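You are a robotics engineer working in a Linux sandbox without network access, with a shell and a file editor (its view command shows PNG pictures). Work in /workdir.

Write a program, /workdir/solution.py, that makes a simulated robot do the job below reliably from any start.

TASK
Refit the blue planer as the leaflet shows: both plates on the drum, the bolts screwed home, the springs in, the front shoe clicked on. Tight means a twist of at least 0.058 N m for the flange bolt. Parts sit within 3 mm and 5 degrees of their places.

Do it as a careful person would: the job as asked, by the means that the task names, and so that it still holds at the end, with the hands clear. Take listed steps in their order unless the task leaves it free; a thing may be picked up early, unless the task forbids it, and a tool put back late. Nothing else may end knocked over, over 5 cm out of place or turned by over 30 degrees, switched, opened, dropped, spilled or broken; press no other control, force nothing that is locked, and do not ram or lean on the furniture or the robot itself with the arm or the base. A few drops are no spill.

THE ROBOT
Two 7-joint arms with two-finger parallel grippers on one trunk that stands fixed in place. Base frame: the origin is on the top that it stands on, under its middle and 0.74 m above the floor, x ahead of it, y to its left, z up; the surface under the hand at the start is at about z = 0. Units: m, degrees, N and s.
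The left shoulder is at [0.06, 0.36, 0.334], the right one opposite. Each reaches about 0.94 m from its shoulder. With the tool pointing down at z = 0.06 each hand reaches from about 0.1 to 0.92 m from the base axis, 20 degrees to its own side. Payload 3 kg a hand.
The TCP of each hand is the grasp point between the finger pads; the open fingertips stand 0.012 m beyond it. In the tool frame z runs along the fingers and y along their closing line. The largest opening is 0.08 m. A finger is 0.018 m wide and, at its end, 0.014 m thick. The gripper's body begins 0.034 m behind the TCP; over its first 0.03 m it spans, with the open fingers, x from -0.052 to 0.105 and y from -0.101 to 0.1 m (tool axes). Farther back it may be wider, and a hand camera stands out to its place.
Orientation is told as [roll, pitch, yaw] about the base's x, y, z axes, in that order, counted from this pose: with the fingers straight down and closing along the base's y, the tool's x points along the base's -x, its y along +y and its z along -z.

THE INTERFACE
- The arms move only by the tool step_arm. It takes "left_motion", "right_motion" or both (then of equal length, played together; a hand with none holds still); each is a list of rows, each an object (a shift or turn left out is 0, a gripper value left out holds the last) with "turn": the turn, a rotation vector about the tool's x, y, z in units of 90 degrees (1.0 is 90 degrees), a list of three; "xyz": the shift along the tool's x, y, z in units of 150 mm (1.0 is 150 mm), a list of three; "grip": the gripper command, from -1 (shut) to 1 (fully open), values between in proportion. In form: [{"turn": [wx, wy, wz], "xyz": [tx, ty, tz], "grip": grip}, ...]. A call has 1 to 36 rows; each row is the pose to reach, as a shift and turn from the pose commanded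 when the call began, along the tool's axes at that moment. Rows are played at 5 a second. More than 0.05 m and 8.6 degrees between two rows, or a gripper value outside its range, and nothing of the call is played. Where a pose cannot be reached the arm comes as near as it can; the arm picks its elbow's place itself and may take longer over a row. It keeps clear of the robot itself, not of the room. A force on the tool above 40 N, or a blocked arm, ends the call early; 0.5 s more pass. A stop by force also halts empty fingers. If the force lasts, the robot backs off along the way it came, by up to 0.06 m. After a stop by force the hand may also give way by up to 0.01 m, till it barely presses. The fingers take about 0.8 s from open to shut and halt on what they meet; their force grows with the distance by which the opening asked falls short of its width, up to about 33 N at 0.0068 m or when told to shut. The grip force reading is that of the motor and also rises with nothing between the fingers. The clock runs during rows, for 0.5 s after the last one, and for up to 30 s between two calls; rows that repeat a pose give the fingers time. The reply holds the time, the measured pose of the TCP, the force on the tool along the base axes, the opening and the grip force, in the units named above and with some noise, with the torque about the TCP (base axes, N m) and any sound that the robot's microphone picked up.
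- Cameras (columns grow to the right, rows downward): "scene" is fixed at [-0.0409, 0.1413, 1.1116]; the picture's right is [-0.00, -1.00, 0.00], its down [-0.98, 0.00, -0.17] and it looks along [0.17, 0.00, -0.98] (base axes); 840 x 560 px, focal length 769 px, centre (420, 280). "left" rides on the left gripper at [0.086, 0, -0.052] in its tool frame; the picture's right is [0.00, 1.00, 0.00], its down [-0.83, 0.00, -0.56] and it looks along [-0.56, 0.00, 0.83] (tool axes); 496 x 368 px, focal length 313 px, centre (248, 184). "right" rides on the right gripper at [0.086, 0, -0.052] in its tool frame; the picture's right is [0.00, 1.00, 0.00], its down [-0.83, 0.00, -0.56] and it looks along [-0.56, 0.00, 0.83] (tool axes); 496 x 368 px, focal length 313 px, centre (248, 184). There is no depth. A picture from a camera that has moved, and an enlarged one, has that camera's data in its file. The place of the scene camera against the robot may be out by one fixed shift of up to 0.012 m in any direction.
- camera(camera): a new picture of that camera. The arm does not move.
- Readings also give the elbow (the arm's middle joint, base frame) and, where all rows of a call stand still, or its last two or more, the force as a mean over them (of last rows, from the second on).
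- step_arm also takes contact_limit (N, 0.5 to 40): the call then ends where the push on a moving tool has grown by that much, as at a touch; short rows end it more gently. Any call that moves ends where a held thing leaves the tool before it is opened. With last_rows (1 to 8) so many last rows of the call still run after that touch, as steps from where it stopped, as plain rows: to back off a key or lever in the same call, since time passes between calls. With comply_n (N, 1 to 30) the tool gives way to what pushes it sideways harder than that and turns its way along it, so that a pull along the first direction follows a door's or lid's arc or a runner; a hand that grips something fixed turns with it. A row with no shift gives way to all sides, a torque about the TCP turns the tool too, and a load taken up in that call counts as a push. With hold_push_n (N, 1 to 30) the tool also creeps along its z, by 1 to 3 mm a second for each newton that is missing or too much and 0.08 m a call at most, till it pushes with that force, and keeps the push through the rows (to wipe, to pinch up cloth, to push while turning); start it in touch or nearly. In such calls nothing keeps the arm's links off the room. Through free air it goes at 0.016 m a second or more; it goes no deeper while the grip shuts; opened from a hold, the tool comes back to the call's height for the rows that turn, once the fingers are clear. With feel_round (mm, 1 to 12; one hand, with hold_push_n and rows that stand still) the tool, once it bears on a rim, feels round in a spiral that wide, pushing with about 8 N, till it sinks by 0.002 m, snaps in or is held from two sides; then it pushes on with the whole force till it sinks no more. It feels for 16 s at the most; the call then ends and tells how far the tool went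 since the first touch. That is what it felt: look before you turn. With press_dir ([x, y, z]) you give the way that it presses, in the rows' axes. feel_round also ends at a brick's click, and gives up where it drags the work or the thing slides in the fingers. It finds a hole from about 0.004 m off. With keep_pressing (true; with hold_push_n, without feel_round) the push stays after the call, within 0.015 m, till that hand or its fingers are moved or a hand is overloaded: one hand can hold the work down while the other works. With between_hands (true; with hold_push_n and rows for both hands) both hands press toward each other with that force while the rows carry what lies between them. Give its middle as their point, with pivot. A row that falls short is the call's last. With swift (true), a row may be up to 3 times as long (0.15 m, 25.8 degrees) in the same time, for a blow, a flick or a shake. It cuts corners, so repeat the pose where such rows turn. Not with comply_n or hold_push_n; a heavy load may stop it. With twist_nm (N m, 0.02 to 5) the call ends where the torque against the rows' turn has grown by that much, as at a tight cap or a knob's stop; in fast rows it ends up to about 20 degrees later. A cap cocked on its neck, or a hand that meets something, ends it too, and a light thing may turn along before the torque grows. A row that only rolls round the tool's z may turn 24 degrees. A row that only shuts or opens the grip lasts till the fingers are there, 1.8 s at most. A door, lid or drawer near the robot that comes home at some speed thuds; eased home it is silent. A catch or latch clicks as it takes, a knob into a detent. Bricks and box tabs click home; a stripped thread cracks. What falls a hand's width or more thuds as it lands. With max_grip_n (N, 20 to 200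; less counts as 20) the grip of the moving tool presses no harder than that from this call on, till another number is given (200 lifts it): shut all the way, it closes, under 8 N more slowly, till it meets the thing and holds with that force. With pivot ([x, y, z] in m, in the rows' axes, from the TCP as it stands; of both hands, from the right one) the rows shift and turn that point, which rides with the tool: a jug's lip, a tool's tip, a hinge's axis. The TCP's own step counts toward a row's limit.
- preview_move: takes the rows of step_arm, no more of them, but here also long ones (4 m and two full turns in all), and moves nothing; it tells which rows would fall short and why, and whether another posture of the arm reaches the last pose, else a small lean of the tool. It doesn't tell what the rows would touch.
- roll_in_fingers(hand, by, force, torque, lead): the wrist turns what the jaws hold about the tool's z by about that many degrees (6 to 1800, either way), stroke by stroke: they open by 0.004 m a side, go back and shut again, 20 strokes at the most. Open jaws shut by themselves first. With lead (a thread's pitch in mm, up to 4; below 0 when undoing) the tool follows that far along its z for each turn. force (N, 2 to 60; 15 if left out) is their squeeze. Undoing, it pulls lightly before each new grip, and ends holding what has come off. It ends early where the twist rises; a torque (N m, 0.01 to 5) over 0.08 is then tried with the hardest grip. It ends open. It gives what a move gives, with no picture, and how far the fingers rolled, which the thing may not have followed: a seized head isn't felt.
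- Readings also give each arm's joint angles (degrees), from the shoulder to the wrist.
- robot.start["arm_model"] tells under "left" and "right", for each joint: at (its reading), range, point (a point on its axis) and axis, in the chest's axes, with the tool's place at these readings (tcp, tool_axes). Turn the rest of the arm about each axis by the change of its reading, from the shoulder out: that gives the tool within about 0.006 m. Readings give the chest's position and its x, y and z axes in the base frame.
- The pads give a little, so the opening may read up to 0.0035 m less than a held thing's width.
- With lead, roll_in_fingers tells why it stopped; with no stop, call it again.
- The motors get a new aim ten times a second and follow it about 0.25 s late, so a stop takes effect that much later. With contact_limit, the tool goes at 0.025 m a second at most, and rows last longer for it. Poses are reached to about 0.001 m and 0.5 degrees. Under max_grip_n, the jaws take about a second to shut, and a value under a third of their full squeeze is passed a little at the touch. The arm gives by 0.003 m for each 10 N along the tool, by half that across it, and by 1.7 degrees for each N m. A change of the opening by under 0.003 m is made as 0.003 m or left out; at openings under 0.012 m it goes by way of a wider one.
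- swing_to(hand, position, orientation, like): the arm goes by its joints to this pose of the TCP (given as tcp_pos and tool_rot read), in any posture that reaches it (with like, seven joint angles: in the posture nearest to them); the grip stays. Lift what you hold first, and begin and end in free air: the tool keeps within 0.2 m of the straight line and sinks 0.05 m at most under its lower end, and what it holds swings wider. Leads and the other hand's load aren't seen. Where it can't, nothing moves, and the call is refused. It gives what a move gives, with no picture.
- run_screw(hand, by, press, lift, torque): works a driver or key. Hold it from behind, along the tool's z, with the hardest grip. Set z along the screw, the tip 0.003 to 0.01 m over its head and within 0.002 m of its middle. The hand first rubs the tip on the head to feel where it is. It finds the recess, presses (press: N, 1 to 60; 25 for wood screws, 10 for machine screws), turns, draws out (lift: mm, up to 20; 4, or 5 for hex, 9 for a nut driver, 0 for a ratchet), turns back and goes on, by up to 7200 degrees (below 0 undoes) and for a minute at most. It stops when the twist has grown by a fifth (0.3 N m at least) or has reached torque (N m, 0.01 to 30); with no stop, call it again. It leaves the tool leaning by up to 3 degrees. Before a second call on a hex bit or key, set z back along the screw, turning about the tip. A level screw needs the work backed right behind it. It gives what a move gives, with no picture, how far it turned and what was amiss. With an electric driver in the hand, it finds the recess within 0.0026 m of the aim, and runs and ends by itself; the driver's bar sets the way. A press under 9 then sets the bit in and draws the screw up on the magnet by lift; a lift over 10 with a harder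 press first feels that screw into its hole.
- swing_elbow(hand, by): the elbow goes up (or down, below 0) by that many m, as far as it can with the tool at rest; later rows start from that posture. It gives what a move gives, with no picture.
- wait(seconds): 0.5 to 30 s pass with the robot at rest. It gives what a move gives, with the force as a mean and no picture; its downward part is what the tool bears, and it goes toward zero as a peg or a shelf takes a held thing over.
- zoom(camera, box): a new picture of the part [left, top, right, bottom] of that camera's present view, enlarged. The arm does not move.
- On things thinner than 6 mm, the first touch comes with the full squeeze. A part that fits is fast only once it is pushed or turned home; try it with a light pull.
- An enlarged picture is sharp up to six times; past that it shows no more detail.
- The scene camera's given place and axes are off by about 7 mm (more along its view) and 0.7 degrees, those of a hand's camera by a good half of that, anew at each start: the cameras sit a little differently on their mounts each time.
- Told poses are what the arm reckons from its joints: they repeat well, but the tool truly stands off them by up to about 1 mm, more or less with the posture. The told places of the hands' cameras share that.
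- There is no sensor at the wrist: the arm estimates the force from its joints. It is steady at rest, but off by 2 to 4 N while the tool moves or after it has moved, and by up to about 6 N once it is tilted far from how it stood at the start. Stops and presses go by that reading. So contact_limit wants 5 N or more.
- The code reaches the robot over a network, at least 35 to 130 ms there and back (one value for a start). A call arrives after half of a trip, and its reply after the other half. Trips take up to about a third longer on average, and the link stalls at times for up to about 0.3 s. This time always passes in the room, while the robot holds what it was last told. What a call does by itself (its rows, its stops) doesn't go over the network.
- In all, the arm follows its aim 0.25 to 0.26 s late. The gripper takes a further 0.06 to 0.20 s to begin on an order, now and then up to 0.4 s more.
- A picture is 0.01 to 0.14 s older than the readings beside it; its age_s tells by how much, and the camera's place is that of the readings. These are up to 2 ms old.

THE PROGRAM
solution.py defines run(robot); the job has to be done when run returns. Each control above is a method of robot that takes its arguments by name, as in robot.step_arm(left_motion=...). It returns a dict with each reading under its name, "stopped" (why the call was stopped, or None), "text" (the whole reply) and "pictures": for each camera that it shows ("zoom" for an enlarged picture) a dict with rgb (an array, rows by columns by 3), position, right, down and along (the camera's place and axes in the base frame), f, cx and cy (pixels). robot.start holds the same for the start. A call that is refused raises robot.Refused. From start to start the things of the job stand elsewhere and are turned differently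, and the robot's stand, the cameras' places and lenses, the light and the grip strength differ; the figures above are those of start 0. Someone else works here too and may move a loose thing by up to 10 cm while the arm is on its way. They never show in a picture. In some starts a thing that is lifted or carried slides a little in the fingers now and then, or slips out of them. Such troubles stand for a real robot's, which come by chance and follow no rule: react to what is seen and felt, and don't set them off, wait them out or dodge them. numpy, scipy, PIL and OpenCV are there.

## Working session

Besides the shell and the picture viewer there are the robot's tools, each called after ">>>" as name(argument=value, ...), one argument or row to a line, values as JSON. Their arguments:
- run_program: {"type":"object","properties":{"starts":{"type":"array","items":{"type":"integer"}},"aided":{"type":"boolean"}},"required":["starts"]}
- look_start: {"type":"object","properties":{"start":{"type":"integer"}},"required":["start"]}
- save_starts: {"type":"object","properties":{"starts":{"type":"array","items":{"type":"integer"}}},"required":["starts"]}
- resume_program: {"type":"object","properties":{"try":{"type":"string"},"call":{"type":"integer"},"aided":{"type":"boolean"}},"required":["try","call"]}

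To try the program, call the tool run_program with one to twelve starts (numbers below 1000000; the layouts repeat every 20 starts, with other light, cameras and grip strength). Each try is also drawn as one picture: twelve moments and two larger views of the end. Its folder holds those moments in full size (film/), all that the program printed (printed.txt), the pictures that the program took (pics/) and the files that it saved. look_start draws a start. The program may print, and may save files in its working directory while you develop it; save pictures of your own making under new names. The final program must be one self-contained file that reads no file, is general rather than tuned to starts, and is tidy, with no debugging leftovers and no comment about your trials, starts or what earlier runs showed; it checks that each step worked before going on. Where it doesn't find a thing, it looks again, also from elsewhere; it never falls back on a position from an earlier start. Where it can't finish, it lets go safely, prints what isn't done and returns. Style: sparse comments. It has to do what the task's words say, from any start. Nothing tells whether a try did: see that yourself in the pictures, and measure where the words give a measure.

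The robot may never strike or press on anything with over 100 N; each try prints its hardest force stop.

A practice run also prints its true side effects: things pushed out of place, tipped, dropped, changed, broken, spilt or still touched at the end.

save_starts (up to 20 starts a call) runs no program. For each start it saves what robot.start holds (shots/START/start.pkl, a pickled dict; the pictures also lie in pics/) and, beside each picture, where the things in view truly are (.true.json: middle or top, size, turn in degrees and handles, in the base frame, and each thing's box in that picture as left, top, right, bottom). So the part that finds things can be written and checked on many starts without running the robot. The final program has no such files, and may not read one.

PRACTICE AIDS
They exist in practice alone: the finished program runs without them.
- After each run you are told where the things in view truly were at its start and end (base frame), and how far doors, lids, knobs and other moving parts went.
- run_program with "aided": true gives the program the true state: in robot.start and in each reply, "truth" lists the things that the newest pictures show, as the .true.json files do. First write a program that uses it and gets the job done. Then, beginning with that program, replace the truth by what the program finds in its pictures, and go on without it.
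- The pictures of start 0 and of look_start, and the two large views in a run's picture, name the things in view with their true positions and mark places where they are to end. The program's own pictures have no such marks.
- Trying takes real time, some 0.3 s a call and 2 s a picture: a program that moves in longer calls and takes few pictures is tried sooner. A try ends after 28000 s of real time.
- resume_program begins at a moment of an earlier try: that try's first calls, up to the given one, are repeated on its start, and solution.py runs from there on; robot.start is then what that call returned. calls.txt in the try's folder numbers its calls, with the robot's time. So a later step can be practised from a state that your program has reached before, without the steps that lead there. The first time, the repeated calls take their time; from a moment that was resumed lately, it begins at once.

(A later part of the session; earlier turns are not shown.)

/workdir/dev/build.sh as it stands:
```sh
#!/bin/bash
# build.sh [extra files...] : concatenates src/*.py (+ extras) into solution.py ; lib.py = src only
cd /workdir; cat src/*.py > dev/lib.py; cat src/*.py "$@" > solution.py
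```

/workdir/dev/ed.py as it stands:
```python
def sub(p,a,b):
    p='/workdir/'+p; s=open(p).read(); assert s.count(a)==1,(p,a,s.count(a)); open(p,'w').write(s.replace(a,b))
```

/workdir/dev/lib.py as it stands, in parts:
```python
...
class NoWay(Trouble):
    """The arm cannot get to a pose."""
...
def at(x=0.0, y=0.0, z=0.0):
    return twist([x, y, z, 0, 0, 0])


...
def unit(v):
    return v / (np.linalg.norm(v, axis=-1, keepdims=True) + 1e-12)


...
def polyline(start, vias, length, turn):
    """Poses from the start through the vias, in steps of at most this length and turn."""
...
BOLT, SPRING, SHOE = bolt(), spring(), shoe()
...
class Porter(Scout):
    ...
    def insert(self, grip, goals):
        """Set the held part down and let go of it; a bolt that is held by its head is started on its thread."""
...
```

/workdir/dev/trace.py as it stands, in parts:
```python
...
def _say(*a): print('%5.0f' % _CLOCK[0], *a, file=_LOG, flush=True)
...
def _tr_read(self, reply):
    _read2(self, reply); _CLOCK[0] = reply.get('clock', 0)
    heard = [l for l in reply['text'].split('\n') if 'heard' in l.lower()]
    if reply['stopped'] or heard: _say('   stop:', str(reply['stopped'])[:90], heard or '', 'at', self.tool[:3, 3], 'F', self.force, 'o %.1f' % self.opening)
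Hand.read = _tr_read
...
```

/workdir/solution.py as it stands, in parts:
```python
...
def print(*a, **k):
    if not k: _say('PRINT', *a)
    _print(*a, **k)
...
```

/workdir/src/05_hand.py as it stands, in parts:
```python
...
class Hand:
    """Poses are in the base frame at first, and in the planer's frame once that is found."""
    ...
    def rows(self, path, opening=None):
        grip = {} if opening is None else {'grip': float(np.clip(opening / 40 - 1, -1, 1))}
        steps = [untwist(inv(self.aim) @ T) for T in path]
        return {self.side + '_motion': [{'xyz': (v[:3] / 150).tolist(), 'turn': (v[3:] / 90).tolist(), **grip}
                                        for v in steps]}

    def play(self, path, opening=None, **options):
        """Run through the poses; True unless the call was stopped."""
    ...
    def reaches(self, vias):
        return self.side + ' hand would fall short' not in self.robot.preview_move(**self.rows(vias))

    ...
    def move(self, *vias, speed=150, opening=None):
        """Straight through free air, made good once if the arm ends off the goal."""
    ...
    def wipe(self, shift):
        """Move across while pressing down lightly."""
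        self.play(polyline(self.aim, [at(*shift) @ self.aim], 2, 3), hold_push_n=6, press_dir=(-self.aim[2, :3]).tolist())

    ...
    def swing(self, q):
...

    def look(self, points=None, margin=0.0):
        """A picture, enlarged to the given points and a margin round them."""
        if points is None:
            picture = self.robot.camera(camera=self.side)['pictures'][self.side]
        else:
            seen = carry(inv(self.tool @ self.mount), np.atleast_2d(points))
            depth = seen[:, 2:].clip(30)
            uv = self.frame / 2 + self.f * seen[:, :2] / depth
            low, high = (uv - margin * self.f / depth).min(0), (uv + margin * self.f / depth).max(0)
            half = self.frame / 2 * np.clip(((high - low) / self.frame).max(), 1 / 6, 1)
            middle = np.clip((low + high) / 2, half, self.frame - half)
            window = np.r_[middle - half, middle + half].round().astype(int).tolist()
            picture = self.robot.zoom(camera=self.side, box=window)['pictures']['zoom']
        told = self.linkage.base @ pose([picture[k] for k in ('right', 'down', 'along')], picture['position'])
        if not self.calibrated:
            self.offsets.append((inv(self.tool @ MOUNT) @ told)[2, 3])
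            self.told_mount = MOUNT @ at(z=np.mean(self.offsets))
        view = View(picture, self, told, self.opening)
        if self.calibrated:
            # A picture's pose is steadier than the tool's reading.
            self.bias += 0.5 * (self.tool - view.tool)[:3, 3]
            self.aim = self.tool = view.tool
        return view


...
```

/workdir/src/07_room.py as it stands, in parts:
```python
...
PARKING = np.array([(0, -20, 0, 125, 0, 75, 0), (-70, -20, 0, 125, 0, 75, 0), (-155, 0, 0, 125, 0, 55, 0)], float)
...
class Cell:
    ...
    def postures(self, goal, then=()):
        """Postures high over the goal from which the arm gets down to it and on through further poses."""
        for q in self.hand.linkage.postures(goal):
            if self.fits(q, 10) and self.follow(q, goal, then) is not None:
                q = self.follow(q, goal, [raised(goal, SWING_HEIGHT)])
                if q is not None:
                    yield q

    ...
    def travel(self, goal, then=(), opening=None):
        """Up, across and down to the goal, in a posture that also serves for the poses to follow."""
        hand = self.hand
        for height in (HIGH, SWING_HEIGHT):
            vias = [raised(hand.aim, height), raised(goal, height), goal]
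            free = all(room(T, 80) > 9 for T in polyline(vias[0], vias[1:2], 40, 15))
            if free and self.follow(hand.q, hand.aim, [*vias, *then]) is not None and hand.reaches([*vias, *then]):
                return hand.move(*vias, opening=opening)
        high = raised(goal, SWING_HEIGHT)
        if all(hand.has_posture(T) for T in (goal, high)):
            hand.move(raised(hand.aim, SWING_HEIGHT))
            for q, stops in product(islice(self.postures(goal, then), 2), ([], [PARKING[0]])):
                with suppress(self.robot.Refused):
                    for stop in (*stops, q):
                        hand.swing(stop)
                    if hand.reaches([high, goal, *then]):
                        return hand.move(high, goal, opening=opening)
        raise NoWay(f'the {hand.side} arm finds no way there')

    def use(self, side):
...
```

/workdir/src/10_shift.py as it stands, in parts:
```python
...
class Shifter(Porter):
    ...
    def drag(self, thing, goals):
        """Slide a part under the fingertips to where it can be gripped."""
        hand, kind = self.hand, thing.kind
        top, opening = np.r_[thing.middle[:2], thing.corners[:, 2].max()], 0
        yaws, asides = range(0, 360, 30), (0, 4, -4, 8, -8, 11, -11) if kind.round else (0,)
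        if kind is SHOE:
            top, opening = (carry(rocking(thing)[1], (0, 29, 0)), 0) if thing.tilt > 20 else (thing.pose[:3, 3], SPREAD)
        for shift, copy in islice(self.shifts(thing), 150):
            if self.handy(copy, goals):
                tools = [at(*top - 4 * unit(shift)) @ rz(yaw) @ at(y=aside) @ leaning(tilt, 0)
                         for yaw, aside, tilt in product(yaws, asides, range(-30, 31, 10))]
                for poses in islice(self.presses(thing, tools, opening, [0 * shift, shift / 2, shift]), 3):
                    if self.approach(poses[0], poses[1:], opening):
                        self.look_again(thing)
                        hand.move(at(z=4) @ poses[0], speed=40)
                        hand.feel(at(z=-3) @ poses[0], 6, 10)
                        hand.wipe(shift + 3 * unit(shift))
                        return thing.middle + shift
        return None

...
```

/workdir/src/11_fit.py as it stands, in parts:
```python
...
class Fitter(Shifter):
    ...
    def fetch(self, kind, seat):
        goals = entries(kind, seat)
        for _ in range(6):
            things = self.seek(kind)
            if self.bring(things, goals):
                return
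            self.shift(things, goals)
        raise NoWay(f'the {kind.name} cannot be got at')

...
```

```bash
cd /workdir && cut -c1-220 runs/043_start12/trace.txt; grep -v "^$" runs/043_start12/printed.txt | tail
```

```text
    0 bring_out (left) -> None  [0s] 
  106 examine  -> front shoe@[-134.5 -146.7 -134.5] yaw -74 tilt 42 err [-0.5 -0.6 -0.3] tilt 42 [0.23, 0.24, 1.68] [4s] 
  120 examine  -> spring@[-156.2  -51.6 -137.5] yaw 62 tilt 0 err [ 0.5 -0.5  0.7] tilt 0 [1.14] [3s] 
  131    swing left [ 74.  -5.   0. 121.   0.  64.  74.]
  139 examine  -> spring@[-105.2  -54.9 -137.5] yaw 118 tilt 0 err [ 0.6 -0.8  0.7] tilt 0 [2.05] [3s] 
  139 scan ([-143.6 -144.8 -135. ], False) -> None  [10s] 
  139 scan ([-133.  -55. -140.]) -> None  [10s] 
  149 look_again (spring@[-156.2  -51.5 -137.5] yaw 64 tilt 0 err [ 0.6 -0.4  0.7] tilt 0) -> None [1.67, 1.28] [0s] 
  153    stop: stopped in row 1 (left hand): the force on the tool passed its limit at 40 N (the readings  at [-157.09  -52.12 -122.83] F [ 2.5 -0.2  1.7] o 12.2
  155 pick (grip spring@[-156.2  -51.5 -137.5] yaw 64 tilt 0 err [ -2.4   1.6 -32.3] tilt 10 tool [-157.8  -51.9 -124.2   10.3   -7.7  -73. ] o 21.0) -> None  [0s] 
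  160 in_hand  -> [  -0.4   -0.     4.8   -2.1    0.6 -135. ]  [0s] (array([-0.28, -0.01, -0.18, -0.16,  1.7 , -0.01]), 1.3451880262712987)
  160    rebase [-0.17  0.17 -0.04]
  162    stop: stopped in row 4 (left hand): the force on the tool changed by as much as was asked; the c  at [-22.07 -56.53  17.82] F [1.4 2.  1.8] o 12.2
  167    stop: stopped in row 2 (left hand): it sank and bears again, or is held from two sides; the comm  at [-25.77 -55.33   9.91] F [1.7 2.4 2.7] o 12.2
  170 insert  -> None  [0s] 
  175 inspect  -> spring@[-21.5 -55.1  -5.8] yaw -60 tilt 3 err [ 0.1 -0.7 -0.7] tilt 0 [1.9] [1s] 
  175 bring_out (left) -> None  [0s] 
  208    swing left [118.  -8. -39. 124. -28.  61.  93.]
  214 look_again (spring@[-105.5  -54.8 -137.5] yaw 115 tilt 0 err [ 0.1 -0.5  0.6] tilt 0) -> None [2.07, 2.07] [0s] 
  217    stop: stopped in row 4 (left hand): the force on the tool changed by as much as was asked; the c  at [-103.06  -50.83 -114.82] F [ 2.2 -0.1  0.3] o 0.0
  223 drag  -> [-153.5  -54.8 -137.5]  [21s] 
  233    swing left [106. -19. -20. 141. -49.  48. -93.]
  243    swing left [ 76.  -6.   0. 122.   0.  63.  76.]
  251 examine  -> spring@[-128.9  -53.5 -137.5] yaw -121 tilt 0 err [-0.3 -1.3  0.6] tilt 180 [1.99] [3s] 
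  251 scan ([-153.5  -54.8 -137.5]) -> None  [3s] 
  284 look_again (spring@[-128.9  -53.3 -137.5] yaw -123 tilt 0 err [-0.3 -1.   0.6] tilt 180) -> None [1.7, 1.9] [0s] 
  287    stop: stopped in row 5 (left hand): the force on the tool changed by as much as was asked; the c  at [-124.7   -50.4  -117.03] F [1.  1.1 1.6] o 0.0
  291 drag  -> [-152.9  -53.3 -137.5]  [29s] 
  307 examine  -> spring@[-153.3  -54.4 -137.5] yaw -59 tilt 0 err [-1.7 -0.1  0.6] tilt 180 [1.12] [2s] 
  307 scan ([-152.9  -53.3 -137.5]) -> None  [2s] 
  314 look_again (spring@[-152.8  -54.2 -137.5] yaw -58 tilt 0 err [-1.2  0.1  0.6] tilt 180) -> None [1.67, 1.26] [0s] 
  320 pick (grip spring@[-152.8  -54.2 -137.5] yaw -58 tilt 0 err [ -1.2  -0.9 -31.4] tilt 170 tool [-154.5  -54.2 -124.2    9.5   -9.3  -88.6] o 21.0) -> None  [0s] 
  325 in_hand  -> [  0.5   0.    5.6   0.3  -0.5 -30. ]  [0s] (array([ 0.48,  0.02,  0.6 ,  0.2 , -0.55, -0.  ]), 1.3992927036506624)
  325    rebase [ 0.03 -0.09  0.03]
  329    stop: stopped in row 8 (left hand): the force on the tool changed by as much as was asked; the c  at [ 22.89 -55.59   9.99] F [0.9 1.1 2. ] o 12.2
  332 insert  -> None  [0s] 
  336 inspect  -> spring@[ 23.2 -56.3  -4.3] yaw -59 tilt 1 err [-0.1 -0.9  0.8] tilt 180 [1.94] [1s] 
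  336 bring_out (left) -> None  [0s] 
  338 rock  -> None  [0s] 
  344 look_again (front shoe@[-134.4 -147.1 -135. ] yaw -74 tilt 42 err [-0.7 -0.9 -0.9] tilt 42) -> None [1.83, 1.74] [0s] 
  347    stop: stopped in row 5 (left hand): the force on the tool changed by as much as was asked; the c  at [-126.45 -143.88  -89.29] F [1.1 1.5 2.4] o 0.0
  352 drag  -> [-110.4 -171.1 -135. ]  [1s] 
  366    swing left [ 78.  11.   0. 101.   0.  68. -42.]
  371 examine  -> front shoe@[-134.9 -163.  -138.3] yaw -67 tilt 42 err [-0.1 -0.8 -0.1] tilt 42 [0.38, 0.31, 1.62] [5s] 
  371 scan ([-110.4 -171.1 -135. ]) -> None  [5s] 
  371 rock  -> None  [0s] 
  384    swing left [ 77.  12.   0.  99.   0.  68. -13.]
  385    swing left [  0. -20.   0. 125.   0.  75.   0.]
  388    swing left [ 77.  12.   0.  99.   0.  68. -13.]
  391    swing left [53. 14. 27. 99. -7. 69. -8.]
  393    swing left [  0. -20.   0. 125.   0.  75.   0.]
  395    swing left [53. 14. 27. 99. -7. 69. -8.]
  401 look_again (front shoe@[-134.6 -163.  -138.2] yaw -67 tilt 41 err [ 0.2 -0.8 -0. ] tilt 42) -> None [1.6, 1.62] [0s] 
  405    stop: stopped in row 5 (left hand): the force on the tool changed by as much as was asked; the c  at [-129.12 -157.55  -94.67] F [0.7 0.9 1.3] o 0.0
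  410 drag  -> [ -98.6 -175.  -138.2]  [6s] 
  430 examine  -> front shoe@[-113.9 -175.9 -136.3] yaw 114 tilt 40 err [-1.  -0.7 -0.1] tilt 39 [0.35, 0.32, 1.69] [6s] 
  430 scan ([ -98.6 -175.  -138.2]) -> None  [6s] 
  430 rock  -> None  [0s] 
  445 look_again (front shoe@[-113.6 -176.5 -136.7] yaw 115 tilt 40 err [-0.8 -1.2 -0.5] tilt 39) -> None [1.87, 1.77] [0s] 
  448    stop: stopped in row 5 (left hand): the force on the tool passed its limit at 40 N (the readings  at [-127.75 -182.37  -95.23] F [0.2 2.5 0.2] o 0.0
  453 drag  -> [ -77.6 -176.5 -136.7]  [5s] 
  472 examine  -> front shoe@[ -75.9 -178.7 -138.6] yaw 115 tilt 42 err [-0.1 -0.5 -0.5] tilt 42 [0.45, 0.45, 1.68] [6s] 
  472 scan ([ -77.6 -176.5 -136.7]) -> None  [6s] 
  482    swing left [71. 18.  0. 91.  0. 71.  6.]
  483    swing left [  0. -20.   0. 125.   0.  75.   0.]
  486    swing left [71. 18.  0. 91.  0. 71.  6.]
  489    swing left [49. 20. 27. 91. -9. 71. 12.]
  491    swing left [  0. -20.   0. 125.   0.  75.   0.]
  494    swing left [49. 20. 27. 91. -9. 71. 12.]
  498    swing left [  71.   18.    0.   91.    0.   71. -174.]
  504    swing left [  0. -20.   0. 125.   0.  75.   0.]
  508    swing left [  71.   18.    0.   91.    0.   71. -174.]
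  513    swing left [  49.   20.   27.   91.   -9.   71. -168.]
  515    swing left [  0. -20.   0. 125.   0.  75.   0.]
  520    swing left [  49.   20.   27.   91.   -9.   71. -168.]
  526    swing left [71. 26.  0. 78.  1. 86.  6.]
  530    swing left [  0. -20.   0. 125.   0.  75.   0.]
  533    swing left [71. 26.  0. 78.  1. 86.  6.]
  536    swing left [ 51.  28.  27.  78. -11.  87.  12.]
  538    swing left [  0. -20.   0. 125.   0.  75.   0.]
  541    swing left [ 51.  28.  27.  78. -11.  87.  12.]
  543 rock  -> None  [1s] 
  547    swing left [74. 20.  0. 89.  0. 71. 74.]
  549    swing left [  0. -20.   0. 125.   0.  75.   0.]
  552    swing left [74. 20.  0. 89.  0. 71. 74.]
  555    swing left [ 52.  22.  27.  89. -10.  72.  80.]
  556    swing left [  0. -20.   0. 125.   0.  75.   0.]
  559    swing left [ 52.  22.  27.  89. -10.  72.  80.]
  565    swing left [  74.   20.    0.   89.    0.   71. -196.]
  575 look_again (front shoe@[ -75.9 -178.9 -138.6] yaw 115 tilt 41 err [-0.1 -0.6 -0.5] tilt 42) -> None [1.56, 1.64] [0s] 
  579    stop: stopped in row 5 (left hand): the force on the tool changed by as much as was asked; the c  at [ -85.52 -187.41  -94.5 ] F [0.8 1.7 0.4] o 0.0
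  581 drag  -> [ -75.9 -166.9 -138.6]  [2s] 
  588    swing left [56. 31.  6. 73. 27. 93. 59.]
  605 examine  -> front shoe@[ -75.6 -167.9 -138.6] yaw 113 tilt 41 err [-0.8 -0.6 -0.5] tilt 42 [0.52, 0.46, 1.67] [6s] 
  605 scan ([ -75.9 -166.9 -138.6]) -> None  [6s] 
  616 look_again (front shoe@[ -75.7 -168.  -138.4] yaw 113 tilt 42 err [-0.9 -0.7 -0.3] tilt 42) -> None [1.72, 1.69] [1s] 
  623    stop: stopped in row 4 (left hand): the force on the tool changed by as much as was asked; the c  at [ -83.52 -171.43 -106.87] F [0.8 1.9 1. ] o 23.0
  623 rock  -> [ -85.6 -172.3 -135.5]  [1s] 
  640 examine  -> front shoe@[ -84.4 -172.4 -135.7] yaw 113 tilt 0 err [-0.6 -1.1 -0.6] tilt 0 [0.28, 0.32, 1.7] [5s] 
  640 scan ([ -85.6 -172.3 -135.5]) -> None  [5s] 
  647    swing left [74. 17.  0. 93.  0. 70.  7.]
  648    swing left [  0. -20.   0. 125.   0.  75.   0.]
  651    swing left [74. 17.  0. 93.  0. 70.  7.]
  654    swing left [51. 19. 27. 93. -9. 71. 12.]
  656    swing left [  0. -20.   0. 125.   0.  75.   0.]
  658    swing left [51. 19. 27. 93. -9. 71. 12.]
  661    swing left [  74.   17.    0.   93.    0.   70. -173.]
  670 look_again (front shoe@[ -84.4 -172.3 -135.5] yaw 113 tilt 0 err [-0.6 -1.1 -0.3] tilt 0) -> None [1.69, 1.69] [0s] 
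  676 pick (grip front shoe@[ -84.4 -172.3 -135.5] yaw 113 tilt 0 err [  0.4  -1.1 -31.3] tilt 0 tool [ -84.4 -172.3 -113.    -0.    -0.   113.4] o 65.0) -> None  [0s] 
  679    swing left [ 62.   3.   0. 111.   0.  65.  62.]
  687 in_hand  -> [ 0.2 -0.   6.7 -0.1 -0.1 -0.1]  [0s] (array([ 0.16, -0.01,  0.73, -0.12, -0.06, -0.07]), 1.9372238422707955)
  687    rebase [-0.02 -0.19 -0.04]
  692    stop: stopped in row 17 (left hand): the force on the tool changed by as much as was asked; the   at [  0.64 -55.92  21.09] F [2.6 2.  1.6] o 57.2
  695 insert  -> None  [0s] 
  700 inspect  -> front shoe@[  0.  -55.8  -2.4] yaw -0 tilt 0 err [ -0.3  -1.6 -29.3] tilt 0 [1.88] [1s] 
  705    stop: stopped in row 5 (left hand): the force on the tool changed by as much as was asked; the c  at [ -0.02 -55.54  26.62] F [ 1.9  1.7 -0.2] o 12.2
  714    stop: stopped in row 2 (left hand): the force on the tool passed its limit at 40 N (the readings ['heard: snap'] at [  0.18 -55.94  25.52] F [0.5 2.8 2.3] o 12.2
  716 click ([  0.  -56.   13.5   0.    0.    0. ]) -> True  [0s] 
  721 inspect  -> front shoe@[  0.  -55.8  -3.7] yaw -0 tilt 0 err [ -0.3  -1.6 -30.6] tilt 0 [1.88] [1s] 
```

View /workdir/runs/043_start12/film.png

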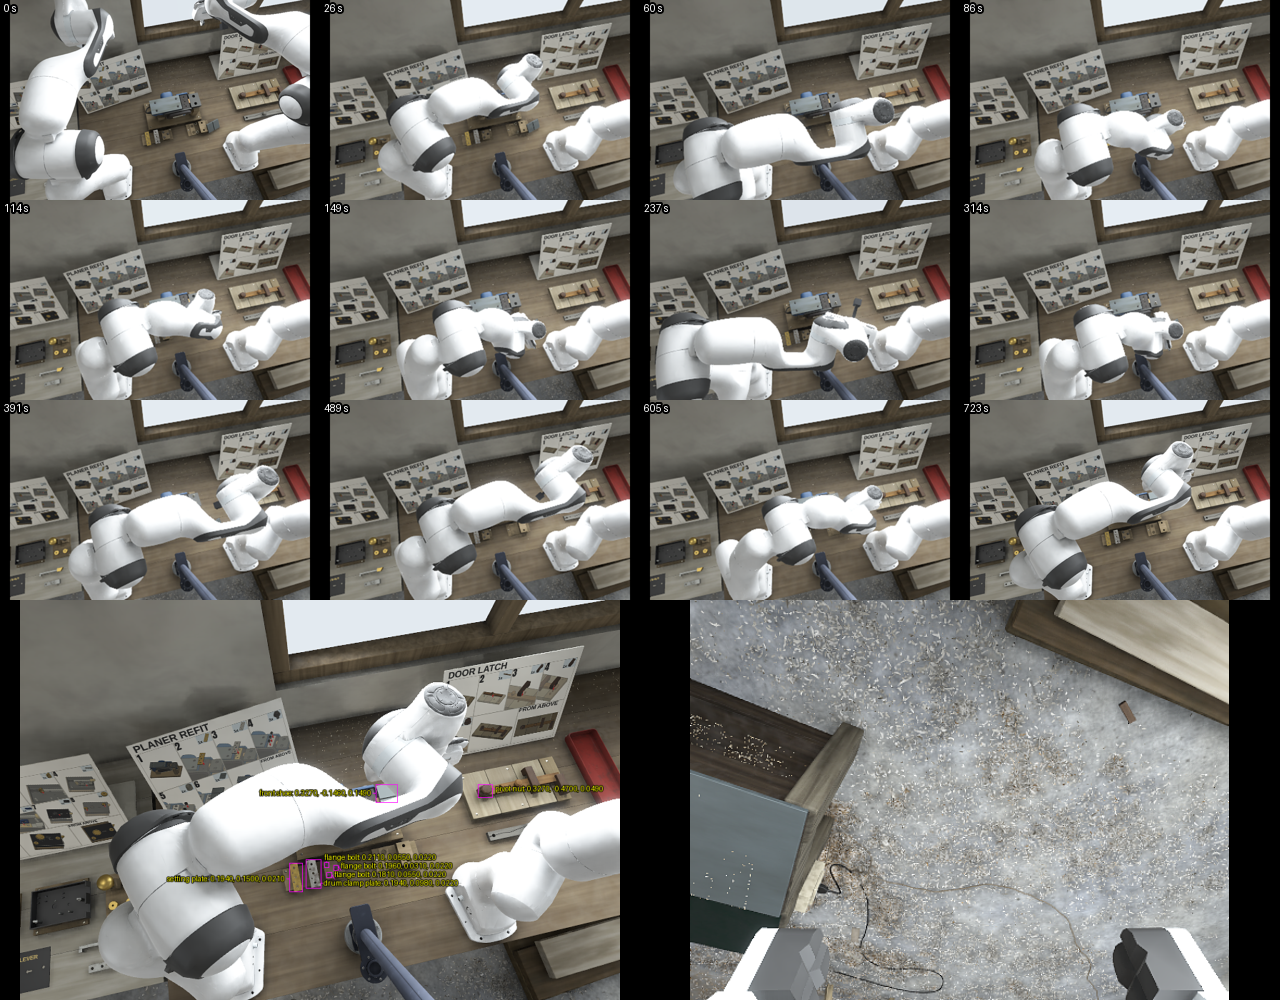

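```bash
cd /workdir && ls runs/043_start12; awk '$2>478 && $2<500' runs/043_start12/calls.txt | cut -c1-330; grep -n "40 N" runs/043_start12/calls.txt | cut -c1-400
```

```text
calls.txt
film
film.png
pics
printed.txt
snaps.pkl
solution.py
trace.txt
views.pkl
259 479.0 s preview_move
260 479.0 s preview_move
261 479.1 s preview_move
262 481.7 s step_arm
263 483.3 s swing_to
264 483.3 s preview_move
265 486.2 s swing_to
266 489.1 s swing_to
267 489.1 s preview_move
268 490.6 s swing_to
269 490.6 s preview_move
270 493.5 s swing_to
271 496.4 s swing_to
272 496.4 s preview_move
273 496.6 s preview_move
274 496.7 s preview_move
275 498.4 s step_arm
```

```bash
cd /workdir && cat > /tmp/p.py <<'E'
def run(robot):
    for d in (0.28,0.3,0.32):
        r = robot.preview_move(left_motion=[{'xyz':[0,0,d/0.15]}])
        print(r['text'], {k:v for k,v in r.items() if k not in('text','pictures')})
    print(robot.start['left_tcp_pos'], robot.start['left_joint angles'])
E
cp /tmp/p.py solution.py
```

```text
(no output)
```

>>> resume_program(
  try="043_start12",
  call=263,
)

```text
start 12: the program ran to its end; ended at 483 s after 3 calls; force stops 2, the hardest at 40 N; side effects: none; picture: runs/044_start12/film.png
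truly, at the start (base frame, m): setting plate middle [0.194, 0.15, 0.021], turned -90.0 degrees; drum clamp plate middle [0.194, 0.098, 0.022], turned -90.0 degrees; shoe spring middle [0.17, -0.142, 0.014], turned -103.0 degrees; shoe spring middle [0.221, -0.145, 0.014], turned -84.0 degrees; flange bolt middle [0.181, 0.055, 0.022], turned -90.0 degrees; flange bolt middle [0.211, 0.055, 0.022], turned -90.0 degrees; flange bolt middle [0.196, 0.031, 0.022], turned -90.0 degrees; front shoe middle [0.193, -0.237, 0.018], turned -168.0 degrees; planer leaflet middle [0.549, 0.291, 0.133], turned -81.0 degrees
truly, at the end (base frame, m): drum clamp plate middle [0.194, 0.098, 0.022], turned -90.0 degrees; shoe spring middle [0.305, -0.145, 0.147], turned -22.0 degrees; shoe spring middle [0.35, -0.146, 0.147], turned -24.0 degrees; flange bolt middle [0.181, 0.055, 0.022], turned -90.0 degrees; flange bolt middle [0.211, 0.055, 0.022], turned -90.0 degrees; flange bolt middle [0.196, 0.031, 0.022], turned -90.0 degrees; front shoe middle [0.251, -0.269, 0.014], turned -155.0 degrees
every row is in reach {'stopped': None, 'every row is in reach': ''}
every row is in reach {'stopped': None, 'every row is in reach': ''}
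every row is in reach {'stopped': None, 'every row is in reach': ''}
[0.2696, -0.2611, 0.3522] [69.9, 18.4, 1.7, 90.8, -0.7, 70.9, 6.5]
```

```bash
cd /workdir && cat runs/044_start12/printed.txt; dev/build.sh
```

```text
every row is in reach {'stopped': None, 'every row is in reach': ''}
every row is in reach {'stopped': None, 'every row is in reach': ''}
every row is in reach {'stopped': None, 'every row is in reach': ''}
[0.2696, -0.2611, 0.3522] [69.9, 18.4, 1.7, 90.8, -0.7, 70.9, 6.5]
```

```bash
cd /workdir && python3 - <<'E'
import sys; sys.path.insert(0,'dev')
from ed import sub
sub('src/10_shift.py','''                        hand.wipe(shift + 3 * unit(shift))
''','''                        way = shift + 3 * unit(shift)
                        if kind is SHOE:
                            hand.wipe(way)
                        else:
                            hand.play(polyline(hand.aim, [at(*T, -1.5) @ hand.aim for T in ((0, 0), way[:2])], 2, 3))
''')
sub('src/11_fit.py','for _ in range(6):','for _ in range(12):')
sub('src/07_room.py','''            for q, stops in product(islice(self.postures(goal, then), 2), ([], [PARKING[0]])):
                with suppress(self.robot.Refused):
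                    for stop in (*stops, q):
                        hand.swing(stop)
                    if hand.reaches([high, goal, *then]):
                        return hand.move(high, goal, opening=opening)
        raise NoWay(f'the {hand.side} arm finds no way there')
''','''            for q in islice(self.postures(goal, then), 2):
                if (hand.swings(q) or hand.swings(PARKING[0], q)) and hand.reaches([high, goal, *then]):
                    return hand.move(high, goal, opening=opening)
        raise NoWay(f'the {hand.side} arm finds no way there')
''')
sub('src/05_hand.py','''    def look(self, points=None''','''    def swings(self, *postures):
        with suppress(self.robot.Refused):
            for q in postures:
                self.swing(q)
            return True
        return False

    def look(self, points=None''')
open('dev/trace.py','a').write('''
def _tr_reaches(self, vias):
    r = self.robot.preview_move(**self.rows(vias))
    ok = self.side + ' hand would fall short' not in r
    if not ok: _say('   preview', len(vias), vias[-1][:3, 3], r['text'][:260].replace('\\n', ' '))
    return ok
Hand.reaches = _tr_reaches
''')
sub('dev/trace.py',"str(reply['stopped'])[:90]","str(reply['stopped']).replace('the force on the tool ','').replace('changed by as much as was asked','touch')[:55]")
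E
dev/build.sh dev/rec.py dev/trace.py dev/noscrew.py; python3 -c "import solution"; rm -f trace.txt
```

```text
(no output)
```

>>> run_program(
  starts=[0,1,2,3,4,5,6,7,8,10,11,13],
  aided=true,
)

```text
start 0: the simulator could not run this start; take another

start 1: the program ran to its end; ended at 695 s after 360 calls; force stops 0; side effects: none; picture: runs/045_start1/film.png
truly, at the start (base frame, m): setting plate middle [0.244, 0.2, 0.021], turned -90.0 degrees; drum clamp plate middle [0.244, 0.148, 0.022], turned -90.0 degrees; shoe spring middle [0.225, -0.071, 0.014], turned -90.0 degrees; shoe spring middle [0.263, -0.071, 0.014], turned -90.0 degrees; flange bolt middle [0.231, 0.105, 0.022], turned -90.0 degrees; flange bolt middle [0.261, 0.105, 0.022], turned -90.0 degrees; flange bolt middle [0.246, 0.081, 0.022], turned -90.0 degrees; front shoe middle [0.244, -0.129, 0.025], turned -90.0 degrees; planer leaflet middle [0.564, 0.235, 0.133], turned -76.0 degrees
truly, at the end (base frame, m): setting plate middle [0.377, -0.04, 0.153], turned -90.0 degrees; drum clamp plate middle [0.377, -0.04, 0.156], turned -90.0 degrees; shoe spring middle [0.355, -0.097, 0.147], turned -66.0 degrees; shoe spring middle [0.398, -0.096, 0.147], turned -84.0 degrees; flange bolt middle [0.377, -0.04, 0.16], turned -120.0 degrees; flange bolt middle [0.35, -0.04, 0.16], turned -121.0 degrees; flange bolt middle [0.404, -0.04, 0.16], turned -120.0 degrees; front shoe middle [0.377, -0.096, 0.149], turned -90.0 degrees; pivot nut middle [0.377, -0.42, 0.049], turned -90.0 degrees
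Trying again: the left arm fell short.

start 2: the program ran to its end; ended at 598 s after 330 calls; force stops 0; side effects: none; picture: runs/045_start2/film.png
truly, at the start (base frame, m): setting plate middle [0.194, 0.25, 0.021], turned -90.0 degrees; drum clamp plate middle [0.194, 0.198, 0.022], turned -90.0 degrees; shoe spring middle [0.175, -0.021, 0.014], turned -90.0 degrees; shoe spring middle [0.213, -0.021, 0.014], turned -90.0 degrees; flange bolt middle [0.181, 0.155, 0.022], turned -90.0 degrees; flange bolt middle [0.211, 0.155, 0.022], turned -90.0 degrees; flange bolt middle [0.201, 0.115, 0.019], turned 66.0 degrees; front shoe middle [0.194, -0.079, 0.025], turned -90.0 degrees; planer leaflet middle [0.541, 0.347, 0.133], turned -93.0 degrees
truly, at the end (base frame, m): setting plate middle [0.327, 0.01, 0.153], turned -90.0 degrees; drum clamp plate middle [0.327, 0.01, 0.156], turned -90.0 degrees; shoe spring middle [0.305, -0.046, 0.147], turned -46.0 degrees; shoe spring middle [0.349, -0.046, 0.147], turned -86.0 degrees; flange bolt middle [0.354, 0.01, 0.16], turned -120.0 degrees; flange bolt middle [0.3, 0.01, 0.16], turned -119.0 degrees; flange bolt middle [0.327, 0.01, 0.16], turned 60.0 degrees; front shoe middle [0.327, -0.046, 0.149], turned -90.0 degrees; pivot nut middle [0.327, -0.37, 0.049], turned -90.0 degrees

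start 3: the program ran to its end; ended at 675 s after 359 calls; force stops 0; side effects: none; picture: runs/045_start3/film.png
truly, at the start (base frame, m): setting plate middle [0.244, 0.35, 0.021], turned -90.0 degrees; drum clamp plate middle [0.244, 0.298, 0.022], turned -90.0 degrees; shoe spring middle [0.225, 0.079, 0.014], turned -90.0 degrees; flange bolt middle [0.231, 0.255, 0.022], turned -90.0 degrees; flange bolt middle [0.261, 0.255, 0.022], turned -90.0 degrees; flange bolt middle [0.246, 0.231, 0.022], turned -90.0 degrees; front shoe middle [0.31, -0.099, 0.017], turned 109.0 degrees; planer leaflet middle [0.541, 0.495, 0.133], turned -79.0 degrees
truly, at the end (base frame, m): setting plate middle [0.377, 0.11, 0.153], turned -91.0 degrees; drum clamp plate middle [0.377, 0.11, 0.156], turned -91.0 degrees; shoe spring middle [0.355, 0.054, 0.147], turned -89.0 degrees; shoe spring middle [0.399, 0.054, 0.147], turned 25.0 degrees; flange bolt middle [0.377, 0.11, 0.16], turned -119.0 degrees; flange bolt middle [0.35, 0.11, 0.16], turned -119.0 degrees; flange bolt middle [0.404, 0.11, 0.16], turned -120.0 degrees; front shoe middle [0.377, 0.054, 0.149], turned 90.0 degrees; pivot nut middle [0.377, -0.27, 0.049], turned -90.0 degrees

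start 4: the program ran to its end; ended at 1170 s after 556 calls; force stops 0; side effects: none; picture: runs/045_start4/film.png
truly, at the start (base frame, m): setting plate middle [0.194, 0.25, 0.021], turned -90.0 degrees; drum clamp plate middle [0.194, 0.198, 0.022], turned -90.0 degrees; shoe spring middle [0.175, -0.021, 0.014], turned -90.0 degrees; shoe spring middle [0.213, -0.021, 0.014], turned -90.0 degrees; flange bolt middle [0.181, 0.155, 0.022], turned -90.0 degrees; flange bolt middle [0.211, 0.155, 0.022], turned -90.0 degrees; flange bolt middle [0.216, 0.12, 0.022], turned 29.0 degrees; front shoe middle [0.194, -0.079, 0.025], turned -90.0 degrees; planer leaflet middle [0.545, 0.333, 0.133], turned -80.0 degrees
truly, at the end (base frame, m): setting plate middle [0.327, 0.01, 0.153], turned -90.0 degrees; drum clamp plate middle [0.327, 0.01, 0.156], turned -90.0 degrees; shoe spring middle [0.305, -0.046, 0.147], turned -114.0 degrees; shoe spring middle [0.349, -0.046, 0.147], turned -128.0 degrees; flange bolt middle [0.3, 0.01, 0.16], turned -120.0 degrees; flange bolt middle [0.21, 0.176, 0.019], turned 84.0 degrees; flange bolt middle [0.354, 0.01, 0.16], turned 0.0 degrees; front shoe middle [0.327, -0.046, 0.149], turned -90.0 degrees; pivot nut middle [0.327, -0.37, 0.049], turned -90.0 degrees
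Trying again: the right arm was stopped: stopped in row 5 (right hand): the held thing left the tool; the commanded pose is now the measured one.
Trying again: the right arm was stopped: stopped in row 7 (right hand): the held thing left the tool; the commanded pose is now the measured one.
Trying again: there is no way to grip the bolt.
Trying again: there is no way to grip the bolt.
Trying again: there is no way to grip the bolt.
Trying again: there is no way to grip the bolt.
the bolt could not be fitted

start 5: the program ran to its end; ended at 778 s after 391 calls; force stops 0; side effects: none; picture: runs/045_start5/film.png
truly, at the start (base frame, m): setting plate middle [0.194, 0.25, 0.021], turned -90.0 degrees; drum clamp plate middle [0.194, 0.198, 0.022], turned -90.0 degrees; shoe spring middle [0.175, -0.021, 0.014], turned -90.0 degrees; shoe spring middle [0.214, -0.022, 0.014], turned -108.0 degrees; flange bolt middle [0.181, 0.155, 0.022], turned -90.0 degrees; flange bolt middle [0.211, 0.155, 0.022], turned -90.0 degrees; flange bolt middle [0.196, 0.131, 0.022], turned -90.0 degrees; front shoe middle [0.18, -0.119, 0.018], turned -105.0 degrees; planer leaflet middle [0.521, 0.305, 0.133], turned -87.0 degrees
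truly, at the end (base frame, m): setting plate middle [0.327, 0.01, 0.153], turned -90.0 degrees; drum clamp plate middle [0.327, 0.01, 0.156], turned -90.0 degrees; shoe spring middle [0.306, -0.046, 0.147], turned -126.0 degrees; shoe spring middle [0.35, -0.046, 0.147], turned -111.0 degrees; flange bolt middle [0.354, 0.01, 0.16], turned -119.0 degrees; flange bolt middle [0.3, 0.01, 0.16], turned -120.0 degrees; flange bolt middle [0.327, 0.01, 0.16], turned -120.0 degrees; front shoe middle [0.327, -0.046, 0.149], turned -90.0 degrees; pivot nut middle [0.327, -0.37, 0.049], turned -90.0 degrees

start 6: the simulator could not run this start; take another

start 7: the simulator could not run this start; take another

start 8: the simulator could not run this start; take another

start 10: the program ran to its end; ended at 1064 s after 502 calls; force stops 0; side effects: none; picture: runs/045_start10/film.png
truly, at the start (base frame, m): setting plate middle [0.194, 0.2, 0.021], turned -90.0 degrees; drum clamp plate middle [0.194, 0.148, 0.022], turned -90.0 degrees; shoe spring middle [0.175, -0.071, 0.014], turned -90.0 degrees; shoe spring middle [0.213, -0.071, 0.014], turned -90.0 degrees; flange bolt middle [0.181, 0.105, 0.022], turned -90.0 degrees; flange bolt middle [0.211, 0.105, 0.022], turned -90.0 degrees; flange bolt middle [0.196, 0.081, 0.022], turned -90.0 degrees; front shoe middle [0.194, -0.129, 0.025], turned -90.0 degrees; planer leaflet middle [0.525, 0.27, 0.133], turned -83.0 degrees
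truly, at the end (base frame, m): setting plate middle [0.327, -0.04, 0.153], turned -90.0 degrees; drum clamp plate middle [0.327, -0.04, 0.156], turned -90.0 degrees; shoe spring middle [0.178, -0.075, 0.015], turned -38.0 degrees; shoe spring middle [0.304, -0.096, 0.147], turned -66.0 degrees; flange bolt middle [0.327, -0.04, 0.16], turned -120.0 degrees; flange bolt middle [0.3, -0.04, 0.16], turned -120.0 degrees; flange bolt middle [0.354, -0.04, 0.16], turned -120.0 degrees; front shoe middle [0.327, -0.096, 0.149], turned -90.0 degrees; pivot nut middle [0.327, -0.42, 0.049], turned -90.0 degrees
Trying again: the left arm was stopped: stopped in row 5 (left hand): the held thing left the tool; the commanded pose is now the measured one.
Trying again: there is no way to grip the spring.
Trying again: there is no way to grip the spring.
Trying again: there is no way to grip the spring.
Trying again: there is no way to grip the spring.
the spring could not be fitted

start 11: the program ran to its end; ended at 3788 s after 1717 calls; force stops 0; side effects: none; picture: runs/045_start11/film.png
truly, at the start (base frame, m): setting plate middle [0.244, 0.15, 0.021], turned -90.0 degrees; drum clamp plate middle [0.244, 0.098, 0.022], turned -90.0 degrees; shoe spring middle [0.225, -0.121, 0.014], turned -90.0 degrees; shoe spring middle [0.263, -0.121, 0.014], turned -90.0 degrees; flange bolt middle [0.231, 0.055, 0.022], turned -90.0 degrees; flange bolt middle [0.261, 0.055, 0.022], turned -90.0 degrees; flange bolt middle [0.246, 0.031, 0.022], turned -90.0 degrees; front shoe middle [0.317, -0.345, 0.017], turned 36.0 degrees; planer leaflet middle [0.579, 0.168, 0.133], turned -75.0 degrees
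truly, at the end (base frame, m): 
Trying again: the right arm was stopped: stopped in row 9 (right hand): the held thing left the tool; the commanded pose is now the measured one.
Trying again: there is no way to grip the setting plate.
Trying again: no setting plate was found.
Trying again: there is no way to grip the setting plate.
the setting plate could not be fitted
Trying again: there is no way to grip the clamp plate.
Trying again: no clamp plate was found.
Trying again: there is no way to grip the clamp plate.
Trying again: there is no way to grip the clamp plate.
the clamp plate could not be fitted
Trying again: the spring did not go in.
Trying again: the spring is not home.
Trying again: no spring was found.
Trying again: no spring was found.
the spring could not be fitted
Trying again: the front shoe did not go in.
Trying again: the front shoe did not go in.
Trying again: the left arm was stopped: stopped in row 9 (left hand): the held thing left the tool; the commanded pose is now the measured one.
Trying again: the front shoe cannot be got at.
the front shoe could not be fitted

start 13: the simulator could not run this start; take another
```

```bash
cd /workdir; ls runs | grep 045; for n in 0 6 7 8 13; do echo == $n; ls runs/045_start$n 2>/dev/null; tail -3 runs/045_start$n/trace.txt 2>/dev/null | cut -c1-200; done; free -g; df -h /workdir | tail -1
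```

```text
045_start0
045_start1
045_start10
045_start11
045_start13
045_start2
045_start3
045_start4
045_start5
045_start6
045_start7
045_start8
== 0
pics
printed.txt
snaps.pkl
solution.py
trace.txt
views.pkl
  200    rebase [ 0.11 -0.12 -0.02]
  203    stop: stopped in row 6 (right hand): touch; the commanded pos  at [-26.86   0.07  24.93] F [-1.  -0.4  0.6] o 8.8
  210 insert  -> None  [0s] 
== 6
pics
printed.txt
snaps.pkl
solution.py
trace.txt
views.pkl
  213 insert  -> None  [0s] 
  219 inspect  -> bolt@[-26.7   0.1   8.5] yaw 31 tilt 0 err [0.1 0.8 1. ] tilt 0 [1.56] [1s] 
  219 bring_out (right) -> None  [0s] 
== 7
pics
printed.txt
snaps.pkl
solution.py
trace.txt
views.pkl
  206 insert  -> None  [0s] 
  211 inspect  -> bolt@[-27.1  -0.2   9. ] yaw 30 tilt 0 err [-0.3 -1.3  0.4] tilt 0 [1.6] [1s] 
  211 bring_out (right) -> None  [0s] 
== 8
pics
printed.txt
snaps.pkl
solution.py
trace.txt
views.pkl
  201 insert  -> None  [0s] 
  206 inspect  -> clamp plate@[-0.2  0.4  4.8] yaw 1 tilt 0 err [-0.9  0.5  0.9] tilt 0 [1.38] [1s] 
  206 bring_out (right) -> None  [0s] 
== 13
pics
printed.txt
snaps.pkl
solution.py
trace.txt
views.pkl
  239 insert  -> None  [0s] 
  244 inspect  -> bolt@[-27.2   0.2   8.7] yaw 29 tilt 0 err [0.2 0.5 0.7] tilt 0 [1.57] [1s] 
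  244 bring_out (right) -> None  [0s] 
               total        used        free      shared  buff/cache   available
Mem:               3           0           3           0           0           3
Swap:              0           0           0
/dev/vda        252G  2.7G   79G   4% /
```

```bash
cd /workdir && grep -vE "swing|rebase|bring_out" runs/045_start11/trace.txt | cut -c1-230 | head -60
```

```text
   43 examine  -> clamp plate@[-132.4  188.2 -129.6] yaw -0 tilt 0 err [ 0.3 -0.2  0.6] tilt 0 [0.97, 1.4, 1.16] [5s] 
   57 examine  -> setting plate@[-132.4  240.1 -130.4] yaw -0 tilt 0 err [ 0.3 -0.3  0.9] tilt 0 [1.38, 0.99, 0.7] [5s] 
   70 examine  -> bolt@[-145.4  145.2 -129.8] yaw -0 tilt 0 err [ 0.4 -0.3  0.5] tilt 0 [0.53, 1.6] [7s] 
   89 examine  -> bolt@[-115.5  145.2 -129.2] yaw -0 tilt 0 err [ 0.3 -0.2  1. ] tilt 0 [0.55, 1.61] [7s] 
  108 examine  -> bolt@[-130.7  121.3 -129.7] yaw -0 tilt 0 err [ 0.1 -0.1  0.5] tilt 0 [0.49, 1.64] [7s] 
  108 scan ([-133.  185. -140.]) -> None  [31s] 
  118 look_again (setting plate@[-132.3  240.1 -130.4] yaw -0 tilt 0 err [ 0.4 -0.3  0.9] tilt 0) -> None [1.38, 1.38] [0s] 
  124 pick (grip setting plate@[-132.3  240.1 -130.4] yaw -0 tilt 0 err [  0.4  -0.3 -32.1] tilt 0 tool [-132.3  240.1 -121.5   -0.     0.    -0.1] o 31.1) -> None  [0s] 
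  127    stop: stopped in row 9 (right hand): the held thing left the  ['heard: thud'] at [-102.78  184.22   75.05] F [-1.5  2.2  0.9] o 0.0
  127 insert  RAISED Trouble the right arm was stopped: stopped in row 9 (right hand): the held thing left the tool; the commanded pose is now the measured one []
  127 PRINT Trying again: the right arm was stopped: stopped in row 9 (right hand): the held thing left the tool; the commanded pose is now the measured one.
  130 recover () -> None  [0s] 
  135 inspect  -> None [0.64] [1s] 
  149 examine  -> setting plate@[-114.2  210.5 -130.8] yaw -4 tilt 8 err [ 0.6  0.1 -0.6] tilt 19 [1.34, 0.84, 0.83] [5s] 
  165 examine  -> clamp plate@[-132.6  187.7 -130. ] yaw -1 tilt 0 err [ 0.2 -0.7  0.3] tilt 0 [1.1, 1.35, 0.81] [5s] 
  182 examine  -> bolt@[-145.6  145.2 -129.9] yaw -0 tilt 0 err [ 0.2 -0.2  0.4] tilt 0 [0.56, 1.61] [6s] 
  199 examine  -> bolt@[-115.6  145.3 -129.3] yaw -0 tilt 0 err [ 0.2 -0.1  0.9] tilt 0 [0.53, 1.6] [6s] 
  217 examine  -> bolt@[-130.5  121.3 -129.5] yaw -0 tilt 0 err [ 0.4 -0.1  0.7] tilt 0 [0.49, 1.61] [6s] 
  217 scan ([-133.  185. -140.]) -> None  [28s] 
  217 drag  -> None  [3s] 
  217 PRINT Trying again: there is no way to grip the setting plate.
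  230 recover () -> None  [0s] 
  276 inspect  -> None [0.66] [1s] 
  296 examine  -> front shoe@[-132.1  202.8 -121.7] yaw -1 tilt 179 err [-73.1 457.6  13.1] tilt 0 [0.47, 0.71, 1.07] [4s] 
  317 examine  -> None [0.39, 0.86] [7s] 
  336 examine  -> bolt@[-116.1  145.  -129.4] yaw -0 tilt 0 err [-1.2 -0.2  0.5] tilt 0 [0.61, 1.64] [7s] 
  360 examine  -> bolt@[-145.7  144.9 -129.9] yaw -0 tilt 0 err [-0.9 -0.3  0. ] tilt 0 [0.52, 1.62] [6s] 
  384 examine  -> bolt@[-130.6  120.7 -130.1] yaw -0 tilt 0 err [-0.7 -0.4 -0.2] tilt 0 [0.55, 1.61] [7s] 
  384 scan ([-133.  185. -140.]) -> None  [31s] 
  397 scan ([-223.  185. -140.]) -> None  [0s] 
  418 examine  -> None [0.44, 0.88] [7s] 
  418 scan ([ -43.  185. -140.]) -> None  [7s] 
  451 examine  -> spring@[-113.8  -31.4 -137.5] yaw 1 tilt 0 err [-0.9 -0.5  0.3] tilt 0 [2.22] [3s] 
  485 examine  -> spring@[-152.1  -31.6 -137.5] yaw 120 tilt 0 err [-1.2 -0.8  0.3] tilt 0 [2.07] [4s] 
  485 scan ([-133.   65. -140.]) -> None  [7s] 
  517 examine  -> None [0.32, 0.89] [8s] 
  517 scan ([-133.  305. -140.]) -> None  [8s] 
  544 scan ([-223.   65. -140.]) -> None  [0s] 
  548 scan ([-223.  305. -140.]) -> None  [0s] 
  569 examine  -> None [0.39, 0.9] [8s] 
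  569 scan ([ -43.  305. -140.]) -> None  [8s] 
  589 scan ([-313.  185. -140.]) -> None  [0s] 
  601 examine  -> front shoe@[  56.5  184.5 -127.4] yaw 90 tilt 179 err [115.4 439.3   7.4] tilt 0 [0.77, 0.96, 1.18] [7s] 
  617 examine  RAISED NoWay there is no way to look there []
  617 scan ([  47.  185. -140.]) -> None  [8s] 
  624 scan ([  47.  275. -140.]) -> None  [0s] 
  633 scan ([-423.5  300.8 -135. ], False) -> None  [0s] 
  633 scan ([-313.  305. -140.]) -> None  [1s] 
  633    preview 3 [-270.9    35.     88.31] left hand would fall short: row 2, 3 (row 2: the arm would meet the robot's body; short by 0.209 m and 48.0 degrees; another posture of the arm reaches the last pose)
  639 scan ([-313.   35. -140.]) -> None  [0s] 
  643 scan ([-133.  -55. -140.]) -> None  [0s] 
  650 scan ([  77.   65. -140.]) -> None  [0s] 
  656 scan ([-223.  -55. -140.]) -> None  [0s] 
  662 scan ([  47.  395. -140.]) -> None  [0s] 
  669 scan ([ -43.  -85. -140.]) -> None  [0s] 
  674 scan ([-313.  -85. -140.]) -> None  [0s] 
  679 scan ([  47.  -85. -140.]) -> None  [0s] 
  696 examine  -> front shoe@[ -60.5 -255.1 -135.4] yaw 126 tilt 0 err [-1.6 -0.2 -0.7] tilt 0 [0.35, 0.3, 1.7] [8s] 
  696 scan ([ -59.5 -255.5 -135. ], False) -> None  [8s] 
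  696 scan ([-133. -175. -140.]) -> None  [8s] 
```

```bash
cd /workdir && dmesg 2>/dev/null | tail -5; for n in 4 10 11; do echo == $n; grep -B3 -A0 "left the  " runs/045_start$n/trace.txt | cut -c1-230; done; echo; grep -h "in_hand" runs/045_start*/trace.txt | cut -c1-200 | awk '{print}' | sed 's/array//' | head -100 | awk -F'[(][(]' '{print $2}' | tr -d '[],)' | awk '{ if ($1*$1+$3*$3>1.2 || $5*$5>4 || $7<1.1) print }'; /usr/bin/time -v python3 -c "import sys; sys.path.insert(0,'dev'); import lib" 2>&1 | grep -E "Maximum res|Elapsed"
```

```text
== 4
  150 examine  -> bolt@[-112.1  108.8 -129.4] yaw -1 tilt 7 err [-0.6 -1.5  0.3] tilt 7 [0.6, 1.51] [7s] 
  150 scan ([-133.  185. -140.]) -> None  [31s] 
  161 look_again (setting plate@[-133.3  240.  -130. ] yaw -0 tilt 0 err [ 0.1 -0.3  0.6] tilt 0) -> None [1.38, 1.4] [0s] 
  166    stop: stopped in row 5 (right hand): the held thing left the   at [-131.96  240.28  -88.71] F [-0.1  0.6 -0.7] o 0.0
--
  463 bring_out (right) -> None  [0s] 
  472 look_again (bolt@[-116.8  145.4 -128.7] yaw 0 tilt 0 err [-0.5 -0.1  1.1] tilt 0) -> None [1.55, 1.55] [0s] 
  480 pick (grip bolt@[-116.8  145.4 -128.7] yaw 0 tilt 0 err [ -0.5  -0.1 -30.9] tilt 1 tool [-116.8  145.4 -112.6   -0.     0.     0. ] o 17.0) -> None  [0s] 
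  483    stop: stopped in row 7 (right hand): the held thing left the  ['heard: thud'] at [-98.23 125.87  75.67] F [-1.1  1.8 -1.6] o 0.0
== 10
== 11
  108 scan ([-133.  185. -140.]) -> None  [31s] 
  118 look_again (setting plate@[-132.3  240.1 -130.4] yaw -0 tilt 0 err [ 0.4 -0.3  0.9] tilt 0) -> None [1.38, 1.38] [0s] 
  124 pick (grip setting plate@[-132.3  240.1 -130.4] yaw -0 tilt 0 err [  0.4  -0.3 -32.1] tilt 0 tool [-132.3  240.1 -121.5   -0.     0.    -0.1] o 31.1) -> None  [0s] 
  127    stop: stopped in row 9 (right hand): the held thing left the  ['heard: thud'] at [-102.78  184.22   75.05] F [-1.5  2.2  0.9] o 0.0

-0.09  0.06  0.   -0.04 -1.3   0.35 0.40306146358726175
-0.28 -0.04 -0.21 -0.07 -2.66 -0.03 0.887218524984237
-0.03 -0.02 -0.02  0.14  0.28  0.02 0.5781968934911081
-0.25 -0.04  0.25 -0.16 -2.36  0.28 1.027741637773964
 0.22 -0.01  0.24 -0.58  1.96 -0.16 0.9112365755814779
 0.22 -0.05  0.17 -0.1  -1.09 -0.02 1.054377080854228
-0.2  -0.07  0.11  0.05 -0.04 -0.03 0.9591641785954549
 0.23  0.01  0.13  0.15 -0.75 -0.18 0.6407547505448273
-0.07 -0.01 -0.05  0.02 -0.4   0.04 0.4622308111042839
 0.09 -0.06  0.03 -0.02 -0.05  0.01 0.5270944719351871
-0.03  0.02  0.02 -0.04 -0.28  0.01 0.35572429811300144
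-0.15 -0.03 -0.32  0.02  0.23 -0.02 0.5702135361086027
-0.1  -0.   -0.04 -0.19  1.21 -0.07 0.964550145963833
-0.07 -0.02  0.   -0.82 -1.33 -0.35 0.9857426118876483
-0.24 -0.02 -0.44  0.01 -0.15 -0.   0.7055741739198269
 0.18 -0.07  1.33  0.15  0.63 -0.2  1.2439942898353376
```

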